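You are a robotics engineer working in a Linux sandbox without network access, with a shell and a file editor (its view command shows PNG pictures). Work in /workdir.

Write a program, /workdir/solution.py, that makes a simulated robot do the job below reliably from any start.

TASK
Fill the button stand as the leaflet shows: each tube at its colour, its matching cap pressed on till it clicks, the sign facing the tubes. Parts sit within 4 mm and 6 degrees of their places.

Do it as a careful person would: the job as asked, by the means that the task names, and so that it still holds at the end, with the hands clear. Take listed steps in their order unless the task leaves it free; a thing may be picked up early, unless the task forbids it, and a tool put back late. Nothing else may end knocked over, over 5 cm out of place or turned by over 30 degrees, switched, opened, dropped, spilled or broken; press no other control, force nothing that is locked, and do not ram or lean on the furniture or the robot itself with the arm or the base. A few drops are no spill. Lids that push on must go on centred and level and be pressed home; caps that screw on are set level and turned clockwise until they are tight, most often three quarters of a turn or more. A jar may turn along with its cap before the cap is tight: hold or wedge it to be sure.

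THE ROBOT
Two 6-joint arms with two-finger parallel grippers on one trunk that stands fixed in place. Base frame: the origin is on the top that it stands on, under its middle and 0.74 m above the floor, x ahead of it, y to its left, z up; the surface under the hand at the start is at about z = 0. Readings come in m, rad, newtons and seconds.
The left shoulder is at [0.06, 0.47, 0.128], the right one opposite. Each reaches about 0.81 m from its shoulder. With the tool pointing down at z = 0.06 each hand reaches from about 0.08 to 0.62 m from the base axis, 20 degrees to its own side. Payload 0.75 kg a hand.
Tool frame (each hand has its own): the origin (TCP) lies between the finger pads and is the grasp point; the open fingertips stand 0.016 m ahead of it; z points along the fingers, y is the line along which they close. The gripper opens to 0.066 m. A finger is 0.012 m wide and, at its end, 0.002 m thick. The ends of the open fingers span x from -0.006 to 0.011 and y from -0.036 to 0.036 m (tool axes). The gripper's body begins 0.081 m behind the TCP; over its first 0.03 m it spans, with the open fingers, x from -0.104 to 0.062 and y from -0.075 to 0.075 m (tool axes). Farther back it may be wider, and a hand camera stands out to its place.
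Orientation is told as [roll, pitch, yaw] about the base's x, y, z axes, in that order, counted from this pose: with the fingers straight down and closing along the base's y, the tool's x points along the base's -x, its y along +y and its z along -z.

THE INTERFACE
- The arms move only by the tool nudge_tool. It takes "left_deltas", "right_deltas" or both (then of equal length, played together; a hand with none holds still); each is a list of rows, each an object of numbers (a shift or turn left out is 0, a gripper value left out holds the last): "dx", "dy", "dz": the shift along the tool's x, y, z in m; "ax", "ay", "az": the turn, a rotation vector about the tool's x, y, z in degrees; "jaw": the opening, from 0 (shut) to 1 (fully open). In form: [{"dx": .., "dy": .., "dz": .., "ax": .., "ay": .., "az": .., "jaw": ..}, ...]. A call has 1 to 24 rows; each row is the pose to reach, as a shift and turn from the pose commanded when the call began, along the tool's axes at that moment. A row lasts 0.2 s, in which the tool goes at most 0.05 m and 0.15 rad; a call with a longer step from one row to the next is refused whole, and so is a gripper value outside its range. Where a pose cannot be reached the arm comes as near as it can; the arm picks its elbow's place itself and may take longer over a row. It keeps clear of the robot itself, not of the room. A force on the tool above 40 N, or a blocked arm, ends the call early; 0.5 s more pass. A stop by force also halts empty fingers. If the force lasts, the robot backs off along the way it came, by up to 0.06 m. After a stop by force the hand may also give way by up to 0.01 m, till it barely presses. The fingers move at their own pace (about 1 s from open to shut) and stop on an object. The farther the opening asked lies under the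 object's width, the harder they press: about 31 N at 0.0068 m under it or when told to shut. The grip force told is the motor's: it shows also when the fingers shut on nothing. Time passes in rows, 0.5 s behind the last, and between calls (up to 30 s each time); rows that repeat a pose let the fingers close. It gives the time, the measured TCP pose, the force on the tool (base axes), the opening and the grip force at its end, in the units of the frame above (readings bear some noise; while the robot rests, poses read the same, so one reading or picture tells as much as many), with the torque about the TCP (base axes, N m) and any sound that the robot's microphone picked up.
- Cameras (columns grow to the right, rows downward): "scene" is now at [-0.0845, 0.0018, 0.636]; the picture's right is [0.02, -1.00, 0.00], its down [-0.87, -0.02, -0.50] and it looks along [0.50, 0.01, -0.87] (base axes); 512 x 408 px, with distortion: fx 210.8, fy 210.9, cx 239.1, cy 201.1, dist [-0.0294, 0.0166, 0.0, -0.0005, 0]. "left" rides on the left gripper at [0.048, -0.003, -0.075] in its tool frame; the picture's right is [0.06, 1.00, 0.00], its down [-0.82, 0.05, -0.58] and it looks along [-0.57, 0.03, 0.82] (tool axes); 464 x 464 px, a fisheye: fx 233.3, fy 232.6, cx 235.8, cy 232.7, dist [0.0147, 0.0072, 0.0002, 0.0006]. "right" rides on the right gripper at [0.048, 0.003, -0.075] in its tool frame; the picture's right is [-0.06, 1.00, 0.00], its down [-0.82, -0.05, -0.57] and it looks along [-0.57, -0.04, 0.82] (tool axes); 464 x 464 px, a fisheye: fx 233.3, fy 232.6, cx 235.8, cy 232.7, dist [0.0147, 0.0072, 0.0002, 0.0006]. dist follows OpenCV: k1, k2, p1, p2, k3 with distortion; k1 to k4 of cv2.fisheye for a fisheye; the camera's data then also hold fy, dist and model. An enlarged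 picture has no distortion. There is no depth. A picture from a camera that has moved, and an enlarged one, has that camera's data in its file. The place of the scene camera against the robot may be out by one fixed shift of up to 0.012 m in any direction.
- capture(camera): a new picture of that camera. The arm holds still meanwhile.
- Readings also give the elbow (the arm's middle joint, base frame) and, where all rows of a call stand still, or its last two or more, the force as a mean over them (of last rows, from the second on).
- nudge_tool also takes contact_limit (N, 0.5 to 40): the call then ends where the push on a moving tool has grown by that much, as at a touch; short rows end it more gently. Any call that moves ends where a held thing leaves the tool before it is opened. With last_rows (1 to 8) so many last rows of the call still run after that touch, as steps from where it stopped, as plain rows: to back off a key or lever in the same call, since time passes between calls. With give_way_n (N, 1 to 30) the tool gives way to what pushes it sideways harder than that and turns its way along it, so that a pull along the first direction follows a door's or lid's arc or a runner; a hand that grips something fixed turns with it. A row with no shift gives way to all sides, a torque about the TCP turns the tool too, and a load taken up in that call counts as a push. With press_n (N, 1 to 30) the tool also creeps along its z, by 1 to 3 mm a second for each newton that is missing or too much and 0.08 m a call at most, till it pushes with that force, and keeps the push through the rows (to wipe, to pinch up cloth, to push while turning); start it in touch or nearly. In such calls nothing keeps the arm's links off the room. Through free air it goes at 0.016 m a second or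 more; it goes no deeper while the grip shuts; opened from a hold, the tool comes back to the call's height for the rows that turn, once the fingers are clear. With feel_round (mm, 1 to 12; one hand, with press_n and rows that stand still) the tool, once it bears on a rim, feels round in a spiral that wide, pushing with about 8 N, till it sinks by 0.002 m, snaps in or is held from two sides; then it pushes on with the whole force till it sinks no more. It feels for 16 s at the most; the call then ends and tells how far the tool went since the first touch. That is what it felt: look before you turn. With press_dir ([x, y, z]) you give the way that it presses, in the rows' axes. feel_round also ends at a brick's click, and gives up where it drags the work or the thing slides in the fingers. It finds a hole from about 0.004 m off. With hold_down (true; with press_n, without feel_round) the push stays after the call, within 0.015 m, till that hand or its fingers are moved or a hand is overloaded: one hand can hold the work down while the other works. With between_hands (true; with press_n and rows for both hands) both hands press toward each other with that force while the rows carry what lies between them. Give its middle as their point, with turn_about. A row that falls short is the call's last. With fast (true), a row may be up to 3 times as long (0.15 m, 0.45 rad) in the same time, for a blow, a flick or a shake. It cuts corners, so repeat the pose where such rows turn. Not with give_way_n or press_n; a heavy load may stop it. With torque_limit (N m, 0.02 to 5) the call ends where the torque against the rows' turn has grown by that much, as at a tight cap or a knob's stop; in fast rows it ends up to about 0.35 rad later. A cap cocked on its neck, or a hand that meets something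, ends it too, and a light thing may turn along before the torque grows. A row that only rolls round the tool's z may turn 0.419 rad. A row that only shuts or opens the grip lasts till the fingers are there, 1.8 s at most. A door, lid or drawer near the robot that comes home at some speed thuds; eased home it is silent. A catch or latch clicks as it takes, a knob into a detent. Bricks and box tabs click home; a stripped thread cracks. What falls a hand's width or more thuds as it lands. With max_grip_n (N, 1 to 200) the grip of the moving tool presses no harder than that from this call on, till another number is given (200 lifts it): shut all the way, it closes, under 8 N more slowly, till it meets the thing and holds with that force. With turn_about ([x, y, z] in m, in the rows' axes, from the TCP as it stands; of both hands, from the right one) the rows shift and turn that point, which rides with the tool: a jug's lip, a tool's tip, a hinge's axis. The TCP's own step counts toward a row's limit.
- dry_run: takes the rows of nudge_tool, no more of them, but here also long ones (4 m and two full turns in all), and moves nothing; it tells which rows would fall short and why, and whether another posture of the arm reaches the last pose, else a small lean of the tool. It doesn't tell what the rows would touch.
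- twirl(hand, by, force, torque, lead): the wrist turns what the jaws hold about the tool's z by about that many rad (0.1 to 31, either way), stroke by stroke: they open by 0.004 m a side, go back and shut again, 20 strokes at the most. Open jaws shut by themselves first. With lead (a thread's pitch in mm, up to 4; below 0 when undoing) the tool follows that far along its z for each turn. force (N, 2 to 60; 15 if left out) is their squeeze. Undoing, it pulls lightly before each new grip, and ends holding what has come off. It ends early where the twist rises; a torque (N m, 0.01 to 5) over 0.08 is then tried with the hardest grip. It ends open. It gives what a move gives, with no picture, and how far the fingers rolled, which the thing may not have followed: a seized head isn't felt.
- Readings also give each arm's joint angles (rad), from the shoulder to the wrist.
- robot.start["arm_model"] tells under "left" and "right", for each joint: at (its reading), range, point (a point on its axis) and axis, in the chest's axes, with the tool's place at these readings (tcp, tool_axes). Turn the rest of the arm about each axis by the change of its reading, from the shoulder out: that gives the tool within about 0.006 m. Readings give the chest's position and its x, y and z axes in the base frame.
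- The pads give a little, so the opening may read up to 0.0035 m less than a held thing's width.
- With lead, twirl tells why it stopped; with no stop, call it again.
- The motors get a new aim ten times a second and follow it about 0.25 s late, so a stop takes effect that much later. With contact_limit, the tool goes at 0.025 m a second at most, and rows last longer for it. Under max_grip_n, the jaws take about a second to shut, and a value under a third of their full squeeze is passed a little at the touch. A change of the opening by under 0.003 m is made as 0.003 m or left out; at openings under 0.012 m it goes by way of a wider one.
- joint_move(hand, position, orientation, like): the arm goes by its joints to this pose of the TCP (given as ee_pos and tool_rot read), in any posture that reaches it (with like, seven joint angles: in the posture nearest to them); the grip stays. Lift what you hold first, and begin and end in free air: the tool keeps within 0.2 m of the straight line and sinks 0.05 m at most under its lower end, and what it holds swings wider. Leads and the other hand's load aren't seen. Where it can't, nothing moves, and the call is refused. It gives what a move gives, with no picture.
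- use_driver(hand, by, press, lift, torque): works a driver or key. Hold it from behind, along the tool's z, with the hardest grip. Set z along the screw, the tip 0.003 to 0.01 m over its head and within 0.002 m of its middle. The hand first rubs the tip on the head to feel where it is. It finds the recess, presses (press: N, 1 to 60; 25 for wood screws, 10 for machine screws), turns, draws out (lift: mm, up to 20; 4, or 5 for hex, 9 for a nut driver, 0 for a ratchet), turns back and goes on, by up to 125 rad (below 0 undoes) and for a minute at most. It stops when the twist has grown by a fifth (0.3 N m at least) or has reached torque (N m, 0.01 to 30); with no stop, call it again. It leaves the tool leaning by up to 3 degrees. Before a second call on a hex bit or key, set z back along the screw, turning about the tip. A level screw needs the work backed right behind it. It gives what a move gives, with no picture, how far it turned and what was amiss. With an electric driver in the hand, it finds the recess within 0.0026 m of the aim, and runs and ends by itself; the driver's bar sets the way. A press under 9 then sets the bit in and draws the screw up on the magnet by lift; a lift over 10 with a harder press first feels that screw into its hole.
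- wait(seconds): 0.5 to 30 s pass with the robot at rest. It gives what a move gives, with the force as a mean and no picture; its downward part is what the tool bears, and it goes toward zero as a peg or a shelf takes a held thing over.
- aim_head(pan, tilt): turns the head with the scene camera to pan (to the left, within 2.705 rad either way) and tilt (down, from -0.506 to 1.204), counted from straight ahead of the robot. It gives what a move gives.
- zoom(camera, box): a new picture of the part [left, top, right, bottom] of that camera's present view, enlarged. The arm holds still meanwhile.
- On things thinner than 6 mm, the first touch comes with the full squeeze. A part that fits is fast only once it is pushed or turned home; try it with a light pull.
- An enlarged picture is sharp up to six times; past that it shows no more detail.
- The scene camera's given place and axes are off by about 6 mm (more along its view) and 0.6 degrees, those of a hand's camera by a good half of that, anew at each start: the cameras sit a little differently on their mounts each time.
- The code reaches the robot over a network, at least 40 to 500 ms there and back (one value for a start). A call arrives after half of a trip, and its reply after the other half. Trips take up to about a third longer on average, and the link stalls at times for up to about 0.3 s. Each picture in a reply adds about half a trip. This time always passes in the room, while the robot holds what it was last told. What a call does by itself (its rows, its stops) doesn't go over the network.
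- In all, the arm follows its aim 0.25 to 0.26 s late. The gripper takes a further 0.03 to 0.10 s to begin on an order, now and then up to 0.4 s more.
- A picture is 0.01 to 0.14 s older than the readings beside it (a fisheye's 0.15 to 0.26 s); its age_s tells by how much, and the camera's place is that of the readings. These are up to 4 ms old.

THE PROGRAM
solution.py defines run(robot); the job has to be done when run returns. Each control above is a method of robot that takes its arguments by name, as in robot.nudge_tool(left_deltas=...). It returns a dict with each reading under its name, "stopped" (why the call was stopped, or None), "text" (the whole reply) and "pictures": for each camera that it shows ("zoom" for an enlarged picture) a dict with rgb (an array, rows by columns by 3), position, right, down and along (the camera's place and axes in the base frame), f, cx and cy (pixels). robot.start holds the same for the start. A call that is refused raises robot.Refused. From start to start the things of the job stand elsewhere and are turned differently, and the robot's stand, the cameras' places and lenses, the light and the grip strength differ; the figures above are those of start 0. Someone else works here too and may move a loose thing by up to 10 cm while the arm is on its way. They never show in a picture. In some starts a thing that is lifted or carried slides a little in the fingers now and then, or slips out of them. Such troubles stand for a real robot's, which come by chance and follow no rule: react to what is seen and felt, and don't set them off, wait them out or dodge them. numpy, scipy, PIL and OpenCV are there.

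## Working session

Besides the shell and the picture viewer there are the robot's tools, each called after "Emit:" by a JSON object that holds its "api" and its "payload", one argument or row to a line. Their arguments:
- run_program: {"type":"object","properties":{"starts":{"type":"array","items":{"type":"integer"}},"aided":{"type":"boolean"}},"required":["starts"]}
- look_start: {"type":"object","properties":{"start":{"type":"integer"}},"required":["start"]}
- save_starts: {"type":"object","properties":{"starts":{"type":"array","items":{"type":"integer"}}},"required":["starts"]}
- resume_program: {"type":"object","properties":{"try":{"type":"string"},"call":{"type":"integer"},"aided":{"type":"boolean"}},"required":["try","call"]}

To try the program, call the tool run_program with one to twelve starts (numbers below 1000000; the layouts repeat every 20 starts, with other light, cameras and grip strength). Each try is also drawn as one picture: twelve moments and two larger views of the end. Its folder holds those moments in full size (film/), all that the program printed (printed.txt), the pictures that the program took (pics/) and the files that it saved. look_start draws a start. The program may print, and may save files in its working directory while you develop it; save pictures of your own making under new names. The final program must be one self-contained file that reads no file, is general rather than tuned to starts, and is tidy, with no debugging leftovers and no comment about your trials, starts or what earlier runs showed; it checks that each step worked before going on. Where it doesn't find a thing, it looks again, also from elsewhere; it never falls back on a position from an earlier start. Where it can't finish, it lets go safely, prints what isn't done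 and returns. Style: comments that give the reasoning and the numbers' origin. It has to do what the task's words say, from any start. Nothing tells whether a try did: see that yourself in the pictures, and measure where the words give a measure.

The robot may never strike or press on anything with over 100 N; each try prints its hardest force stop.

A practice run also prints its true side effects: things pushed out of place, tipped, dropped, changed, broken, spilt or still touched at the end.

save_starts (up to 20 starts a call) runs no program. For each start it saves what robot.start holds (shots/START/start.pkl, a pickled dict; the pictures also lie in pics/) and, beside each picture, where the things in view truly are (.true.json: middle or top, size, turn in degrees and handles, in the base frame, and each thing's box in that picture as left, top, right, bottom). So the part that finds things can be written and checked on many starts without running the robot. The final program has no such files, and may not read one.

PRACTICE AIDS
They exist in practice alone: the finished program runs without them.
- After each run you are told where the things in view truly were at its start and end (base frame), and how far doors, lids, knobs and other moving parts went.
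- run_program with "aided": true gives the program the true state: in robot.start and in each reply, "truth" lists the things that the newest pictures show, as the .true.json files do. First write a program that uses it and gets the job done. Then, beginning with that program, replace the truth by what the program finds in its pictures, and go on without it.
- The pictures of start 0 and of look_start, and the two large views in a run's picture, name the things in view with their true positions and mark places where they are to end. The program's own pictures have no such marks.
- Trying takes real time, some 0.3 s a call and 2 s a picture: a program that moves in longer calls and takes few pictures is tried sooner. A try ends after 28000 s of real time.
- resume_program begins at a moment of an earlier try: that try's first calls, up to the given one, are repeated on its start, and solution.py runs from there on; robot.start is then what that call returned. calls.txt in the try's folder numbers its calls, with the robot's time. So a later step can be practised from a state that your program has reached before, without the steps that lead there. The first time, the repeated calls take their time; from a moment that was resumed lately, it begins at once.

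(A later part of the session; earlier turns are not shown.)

View /workdir/view/a.png

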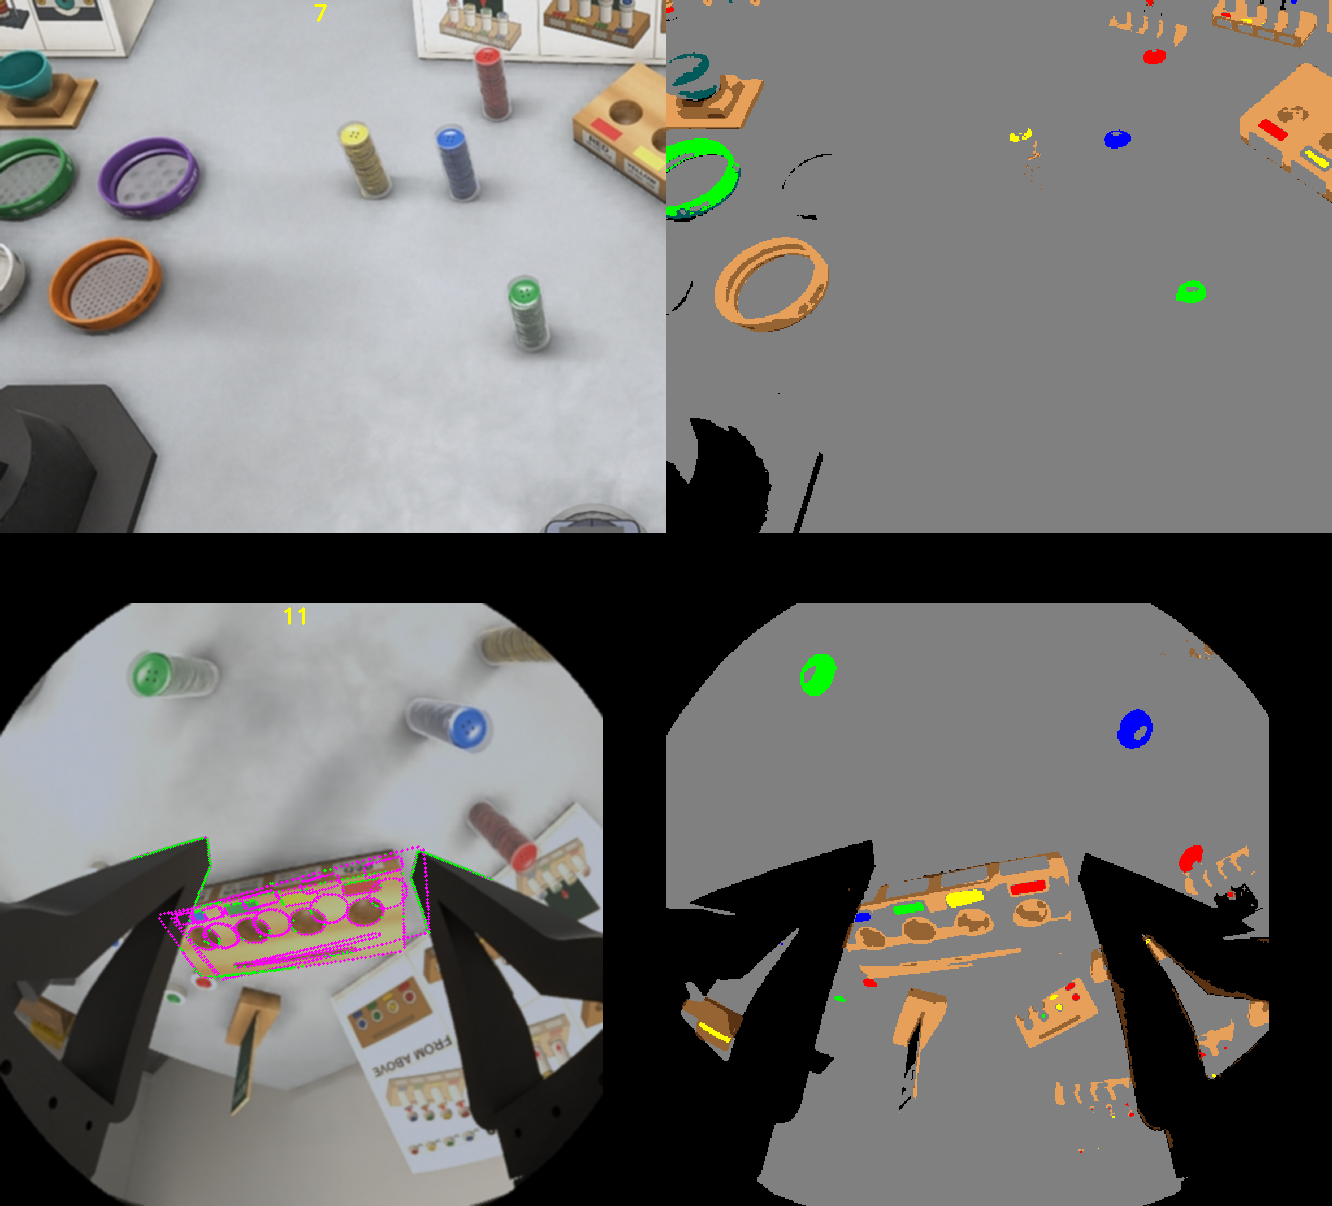

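```bash
cd /workdir; wc -l src/*; cat src/p1_base.py src/p2_fit.py
```

```text
  211 src/p1_base.py
  144 src/p2_fit.py
  382 src/p3_things.py
  271 src/p4_arm.py
  121 src/p5_plan.py
  175 src/p6_table.py
  465 src/p7_job.py
 1769 total
from functools import cached_property

import cv2
import numpy as np
from scipy.ndimage import map_coordinates
from scipy.spatial.transform import Rotation

# ---------------------------------------------------------------- poses (4 x 4 matrices, singly or in stacks)

X, Y, Z = np.eye(3)
inv = np.linalg.inv


def length(v):
    return np.linalg.norm(v, axis=-1)


def unit(v):
    return v / np.maximum(length(v), 1e-12)[..., None]


def wrap(angle):
    return (angle + np.pi) % (2 * np.pi) - np.pi


def around(n):
    return np.arange(n) * 2 * np.pi / n


def radial(angles):
    return np.stack([np.cos(angles), np.sin(angles), np.zeros_like(angles)], -1)


def bearing(v):
    return np.arctan2(v[..., 1], v[..., 0])


def turn(axis, angle):
    return Rotation.from_rotvec(np.multiply.outer(angle, axis)).as_matrix()


def pose(position=(0, 0, 0), axes=np.eye(3)):
    T = np.zeros(np.broadcast_shapes(np.shape(position)[:-1], np.shape(axes)[:-2]) + (4, 4))
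    T[..., :3, :3], T[..., :3, 3], T[..., 3, 3] = axes, position, 1
    return T


def twist(v):
    """The pose given by a shift v[:3] and a rotation vector v[3:]."""
    v = np.asarray(v, float)
    return pose(v[..., :3], Rotation.from_rotvec(v[..., 3:]).as_matrix())


def untwist(T):
    return np.r_[T[:3, 3], Rotation.from_matrix(T[:3, :3]).as_rotvec()]


def raised(T, height):
    return pose(height * Z) @ T


def apply(T, points):
    points = np.asarray(points, float)
    shift = T[..., :3, 3] if points.ndim == 1 else T[..., None, :3, 3]
    return points @ np.swapaxes(T[..., :3, :3], -1, -2) + shift


def turns_at(height, angles):
    return pose(height * Z, turn(Z, angles))


def nudged(T, x, about):
    """The pose T, moved by the twist x of the frame about."""
    return about @ twist(x) @ inv(about) @ T


def upright(T, height):
    """The level pose at that height with the place and the turn that T has, seen from above."""
    return pose([*T[:2, 3], height], turn(Z, bearing(T[:3, 1]) - np.pi / 2))


def tumbles(T):
    """By how many quarter turns the pose has tipped over."""
    return round(np.arccos(np.clip(T[2, 2], -1, 1)) / (np.pi / 2))


# ---------------------------------------------------------------- pictures

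COLOURS = ("red", "yellow", "green", "blue")
LABELS = RED, YELLOW, GREEN, BLUE, WOOD, SHADE, HOLLOW, BLACK, BOARD, GREY = range(10)
# The first five labels' colours, as multiples of the grey table's.
TINT = np.array([[1.23, 0.44, 0.41], [1.46, 1.27, 0.38], [0.44, 0.93, 0.53], [0.40, 0.66, 1.16], [1.22, 0.95, 0.64]])
# Through a tube's wall the buttons look pale: their red, green and blue over the mean of the three.
PASTEL = np.array([[1.168, 0.920, 0.912], [1.140, 1.039, 0.821], [0.970, 1.068, 0.962], [0.931, 0.961, 1.108]])
LUMA = np.ones(3)


def classify(rgb):
    """Labels each pixel. Hues: red 2, wood 32, yellow 48, green 132, the sign's board 155, blue 220 degrees.

    The bounds on brightness are low, since the hand shades what it is near.
    """
    h, s, v = np.moveaxis(cv2.cvtColor(rgb, cv2.COLOR_RGB2HSV), -1, 0)
    labels = np.full(h.shape, GREY, np.uint8)
    labels[v < 0.36] = BLACK
    woody = (h > 16) & (h <= 42) & (s > 0.24)
    labels[woody & (v > 0.16)] = HOLLOW
    labels[woody & (v > 0.45)] = SHADE
    labels[woody & (v > 0.72)] = WOOD
    labels[(h > 125) & (h < 190) & (s > 0.22) & (v > 0.1) & (v <= 0.5)] = BOARD
    labels[((h < 13) | (h > 345)) & (s > 0.42) & (v > 0.25)] = RED
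    labels[(h > 42) & (h < 68) & (s > 0.48) & (v > 0.4)] = YELLOW
    labels[(h > 105) & (((h < 148) & (s > 0.32) & (v > 0.5)) | ((h < 141) & (s > 0.45) & (v > 0.22)))] = GREEN
    labels[(h > 205) & (h < 238) & (s > 0.42) & (v > 0.28)] = BLUE
    return labels


class Picture:
    """A camera's picture with its lens model; T is the camera's pose in the base frame.

    The colours are divided by the table's (white), which takes out the camera's brightness and cast.
    """

    def __init__(self, data, white=None):
        axes = np.array([data["right"], data["down"], data["along"]], float).T
        self.T = pose(data["position"], Rotation.from_matrix(axes).as_matrix())
        self.f = np.array([data["f"], data.get("fy", data["f"])])
        self.c = np.array([data["cx"], data["cy"]])
        self.fisheye = data.get("model") == "fisheye"
        self.k = np.array(data.get("dist", np.zeros(5)), float)
        raw = np.asarray(data["rgb"], np.float32)
        self.size = np.array(raw.shape[1::-1])
        self.white = self.table_colour(raw) if white is None else white
        self.rgb = cv2.GaussianBlur(raw / self.white.astype(np.float32), (0, 0), 0.7)
        self.labels, self.pale = classify(self.rgb), self.rgb.min(-1)
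        # Most of any picture is plain, so the median colour change over two pixels is the camera's grain.
        change = np.sqrt(sum(np.sum(cv2.Sobel(self.rgb, -1, *d, scale=0.25) ** 2, -1) for d in ((1, 0), (0, 1))))
        self.grain = float(np.median(change))
        self.busy = cv2.GaussianBlur(np.clip((change - 1.5 * self.grain) / 0.015, 0, 1), (0, 0), 1.5)

    def likeness(self, tints):
        """For each tint, how like it each pixel is, whatever its brightness: from 0, as for the table, to 1."""
        rgb = cv2.GaussianBlur(self.rgb, (0, 0), 1.5)
        shares, tints = rgb / (rgb.mean(-1, keepdims=True) + 1e-3), tints / tints.mean(1, keepdims=True)
        return [np.maximum(0, 1 - length(shares - tint) / length(tint - 1)) for tint in tints]

    @cached_property
    def pastel(self):
        return [likeness * (self.pale > 0.3) for likeness in self.likeness(PASTEL)]

    @cached_property
    def vivid(self):
        return [(likeness > 0.4) & (self.labels != GREY) for likeness in self.likeness(TINT[:4])]

    @staticmethod
    def table_colour(raw):
        px = raw[::3, ::3].reshape(-1, 3)
        top = px.max(1)
        grey = px[(top > 60) & (top - px.min(1) < 0.22 * top)]
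        return np.median(grey, axis=0) if len(grey) > 200 else np.full(3, 140.0)

    def pixels(self, q):
        """Where points given in the camera's own frame show in the picture (OpenCV's two lens models)."""
        k = self.k
        if self.fisheye:
            r = np.maximum(np.hypot(q[..., 0], q[..., 1]), 1e-9)
            t = np.arctan2(r, q[..., 2])
            t2 = t * t
            bent = t * (1 + t2 * (k[0] + t2 * (k[1] + t2 * (k[2] + t2 * k[3]))))
            return q[..., :2] * (bent / r)[..., None] * self.f + self.c
        depth = np.maximum(q[..., 2], 1e-4)
        x, y = q[..., 0] / depth, q[..., 1] / depth
        r2 = x * x + y * y
        gain = 1 + r2 * (k[0] + r2 * (k[1] + r2 * k[4]))
        return np.stack([x * gain + 2 * k[2] * x * y + k[3] * (r2 + 2 * x * x),
                         y * gain + 2 * k[3] * x * y + k[2] * (r2 + 2 * y * y)], -1) * self.f + self.c

    def project(self, points):
        return self.pixels(apply(inv(self.T), points))

    def shows(self, uv, margin=0):
        return np.all((uv >= margin) & (uv <= self.size - 1 - margin), axis=-1)

    def sample(self, uv):
        at = [uv[..., 1], uv[..., 0]]
        return np.stack([map_coordinates(self.rgb[..., c], at, order=1, mode="nearest") for c in range(3)], -1)

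    def look_up(self, table, uv, outside):
        u, v = np.moveaxis(np.clip(np.rint(uv), 0, self.size - 1).astype(int), -1, 0)
        return np.where(self.shows(uv), table[v, u], outside)

    def label_at(self, uv):
        """The label of each pixel; outside the picture BLACK, the arms' colour, which says nothing."""
        return self.look_up(self.labels, uv, BLACK)

    def score(self, T, points, gains):
        """Sums the gains of the labels under the points, given in the frame(s) T of the camera's frame."""
        table = np.zeros(len(LABELS))
        table[list(gains)] = list(gains.values())
        return table[self.label_at(self.pixels(apply(T, np.reshape(points, (-1, 3)))))].sum(-1)

    def total(self, table, T, points, outside=0):
        return self.look_up(table, self.pixels(apply(T, np.reshape(points, (-1, 3)))), outside).sum(-1)

    def paler(self, T, inside, outside, floor=0):
        """Counts the points inside that are clearly paler than their partners outside, and than the floor."""
        a, b = (self.look_up(self.pale, self.pixels(apply(T, points)), np.nan) for points in (inside, outside))
        return np.nansum(np.clip((a - np.maximum(b, floor)) / 0.12, 0, 1), -1)

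    def whiter(self, T, inside, outside):
        return self.paler(T, inside, outside, 0.95)

# ---------------------------------------------------------------- laying models of things over pictures

def label_set(*labels):
    return np.isin(LABELS, labels)


ANY = label_set(*LABELS)
OUTLINE = np.zeros(3)  # in place of a colour step: the outermost edge, whichever way its step goes


class Edges:
    """Points on a thing's visible edges, in its own frame.

    Each has the edge's direction, the way out of the face that it bounds, and its looks: the colour step
    expected across it (inside minus outside) and the labels allowed on its two sides.
    """

    def __init__(self):
        self.parts = []

    def add(self, points, along, outward, step, inside=ANY, outside=ANY):
        self.parts.append([np.broadcast_to(a, (len(points), np.shape(a)[-1]))
                           for a in (points, along, outward, unit(step), inside, outside)])

    def line(self, a, b, outward, spacing, *looks):
        a, b = np.array(a, float), np.array(b, float)
        n = max(2, int(length(b - a) / spacing))
        self.add(a + (b - a) * ((np.arange(n) + 1.0) / (n + 1))[:, None], unit(b - a), outward, *looks)

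    def rectangle(self, centre, a, b, spacing, *looks):
        """The rectangle that reaches from the centre by the vectors a and b, either way."""
        for out, along in ((a, b), (-a, b), (b, a), (-b, a)):
            self.line(centre + out - along, centre + out + along, unit(out), spacing, *looks)

    def arc(self, centre, radius, outward, *looks):
        self.add(centre + radius * outward, np.cross(Z, outward), outward, *looks)

    def cylinder(self, eye, radius, bottom, top, *looks):
        """The outline of a cylinder about z: the far edge of an end that shows, the near edge of one that doesn't."""
        out = radial(around(48))
        near = out @ eye > radius
        for z, way in ((bottom, -Z), (top, Z)):
            if (eye - z * Z) @ way > 0:
                self.arc(z * Z, radius, out[~near], *looks)
            else:
                self.add(z * Z + radius * out[near], np.cross(Z, out[near]), way + out[near], *looks)
        if near.any() and top - bottom > 0.01:
            for side in radial(bearing(eye) + np.array([-1, 1]) * np.arccos(radius / length(eye[:2]))):
                self.line(radius * side + bottom * Z, radius * side + top * Z, side, 0.003, *looks)

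    def keep(self, mask):
        self.parts = [[column[mask] for column in self.arrays()]]

    def arrays(self):
        return [np.concatenate(column) for column in zip(*self.parts)]


def match_edges(pic, T, edges, reach):
    """Seeks each edge point up to reach pixels across its edge; T is the model's pose in the camera's frame.

    Gives the points that were found, their pixels, the directions across, and how many were in view.
    """
    points, along, outward, step, inside, outside = edges.arrays()
    uv, ahead, out = (pic.pixels(apply(T, points + 1e-4 * d)) for d in (0, along, outward))
    tangent = unit(ahead - uv)
    normal = tangent[:, ::-1] * [1, -1]
    normal *= np.sign(np.sum((out - uv) * normal, 1))[:, None]
    offsets = np.arange(-reach - 1.5, reach + 1.6, 0.5)
    grid = uv[:, None] + offsets[:, None] * normal[:, None]
    signed = step.any(1)[:, None]
    stride = tangent * np.where(signed, 0.7, 1.4)  # faint outlines are averaged over a longer stretch
    profile = np.mean([pic.sample(grid + k * stride[:, None]) for k in range(-2, 3)], 0)
    change, offsets, grid = profile[:, :-4] - profile[:, 4:], offsets[2:-2], grid[:, 2:-2]
    drop = np.where(signed, np.einsum("nkc,nc->nk", change, step), length(change))
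    rows = np.arange(len(uv))
    floor = np.where(signed, 0.035, max(0.016, 1.5 * pic.grain))
    fit = (inside[rows[:, None], pic.label_at(grid - 2.5 * normal[:, None])]
           & outside[rows[:, None], pic.label_at(grid + 2.5 * normal[:, None])] & (drop > floor))
    fit[:, 1:-1] &= (drop[:, 1:-1] >= drop[:, :-2]) & (drop[:, 1:-1] > drop[:, 2:])
    fit[:, [0, -1]] = False
    merit = fit * np.where(signed, drop * np.exp(-0.5 * (offsets / reach) ** 2),
                           np.minimum(drop, 2.2 * floor) * (2 + offsets / reach))
    best = np.clip(merit.argmax(1), 1, len(offsets) - 2)
    a, b, c = (drop[rows, best + k] for k in (-1, 0, 1))
    shift = offsets[best] + 0.25 * (a - c) / np.minimum(a - 2 * b + c, -1e-6)  # the top of a parabola
    seen = pic.shows(uv, 4) & (apply(T, points)[:, 2] > 0.01)
    found = seen & fit.any(1)
    return points[found], (uv + shift[:, None] * normal)[found], normal[found], seen.sum()


class Fit:
    """Finds unknowns x (before the pictures: zero, with covariance cov) that lay models' edges on the pictures'.

    Each view is (picture, edges_of, place): place(x) is the model's pose in the camera's frame, and edges_of(eye)
    gives the edges that show from the eye's position in the model's frame. False matches get little weight.
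    """

    def __init__(self, views, cov, start, reaches=(6, 4, 2.5, 2)):
        prior, x = inv(cov), np.array(start, float)
        for reach in reaches:
            self.matches = [match_edges(pic, place(x), edges_of(inv(place(x))[:3, 3]), reach)
                            for pic, edges_of, place in views]

            def misses(x):
                return np.concatenate([np.sum((pic.pixels(apply(place(x), points)) - uv) * normal, 1)
                                       for (pic, _, place), (points, uv, normal, _) in zip(views, self.matches)])

            for scale in (0.6, 0.4, 0.3):
                r = misses(x)
                J = np.stack([(misses(x + 1e-6 * e) - r) / 1e-6 for e in np.eye(len(x))], 1)
                weight = 1 / (1 + (r / (scale * reach)) ** 2) ** 2
                information = J.T @ (J * weight[:, None]) + prior
                x = x - np.linalg.solve(information, J.T @ (weight * r) + prior @ x)
        self.x, self.cov = x, inv(information)
        self.hits = int(np.sum(np.abs(misses(x)) < 1))
        self.share = self.hits / max(1, sum(match[3] for match in self.matches))


def best_fit(views, cov, merit, enough, other_starts=()):
    """A fit from the best guess by merit. If it finds under that share of the edges, other starts are tried too."""
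    fit = Fit(views, cov, search(merit, cov))
    for start in (np.zeros(len(cov)), *other_starts):
        if fit.share < enough:
            fit = max(fit, Fit(views, cov, start), key=lambda fit: fit.hits)
    return fit


def search(merit, cov, rounds=7, n=300):
    """Coarse alignment: draws unknowns by their covariance, then again and again round the best of them."""
    rng = np.random.default_rng(0)
    prior, mean, spread = inv(cov), np.zeros(len(cov)), 2 * cov
    for k in range(rounds):
        x = rng.multivariate_normal(mean, spread, 4 * n if k == 0 else n)
        x[0] = mean
        best = x[np.argsort(0.5 * np.einsum("ni,ij,nj->n", x, prior, x) - merit(x))[:n // 10]]
        mean, spread = best[:8].mean(0), 1.2 * np.cov(best.T)
    return best[0]


def doubts(mm, degrees):
    """The covariance of a twist whose shifts and turns are each uncertain by that much."""
    return np.diag(np.maximum(np.r_[np.multiply(mm, 0.001), np.radians(degrees)], 1e-5) ** 2)
```

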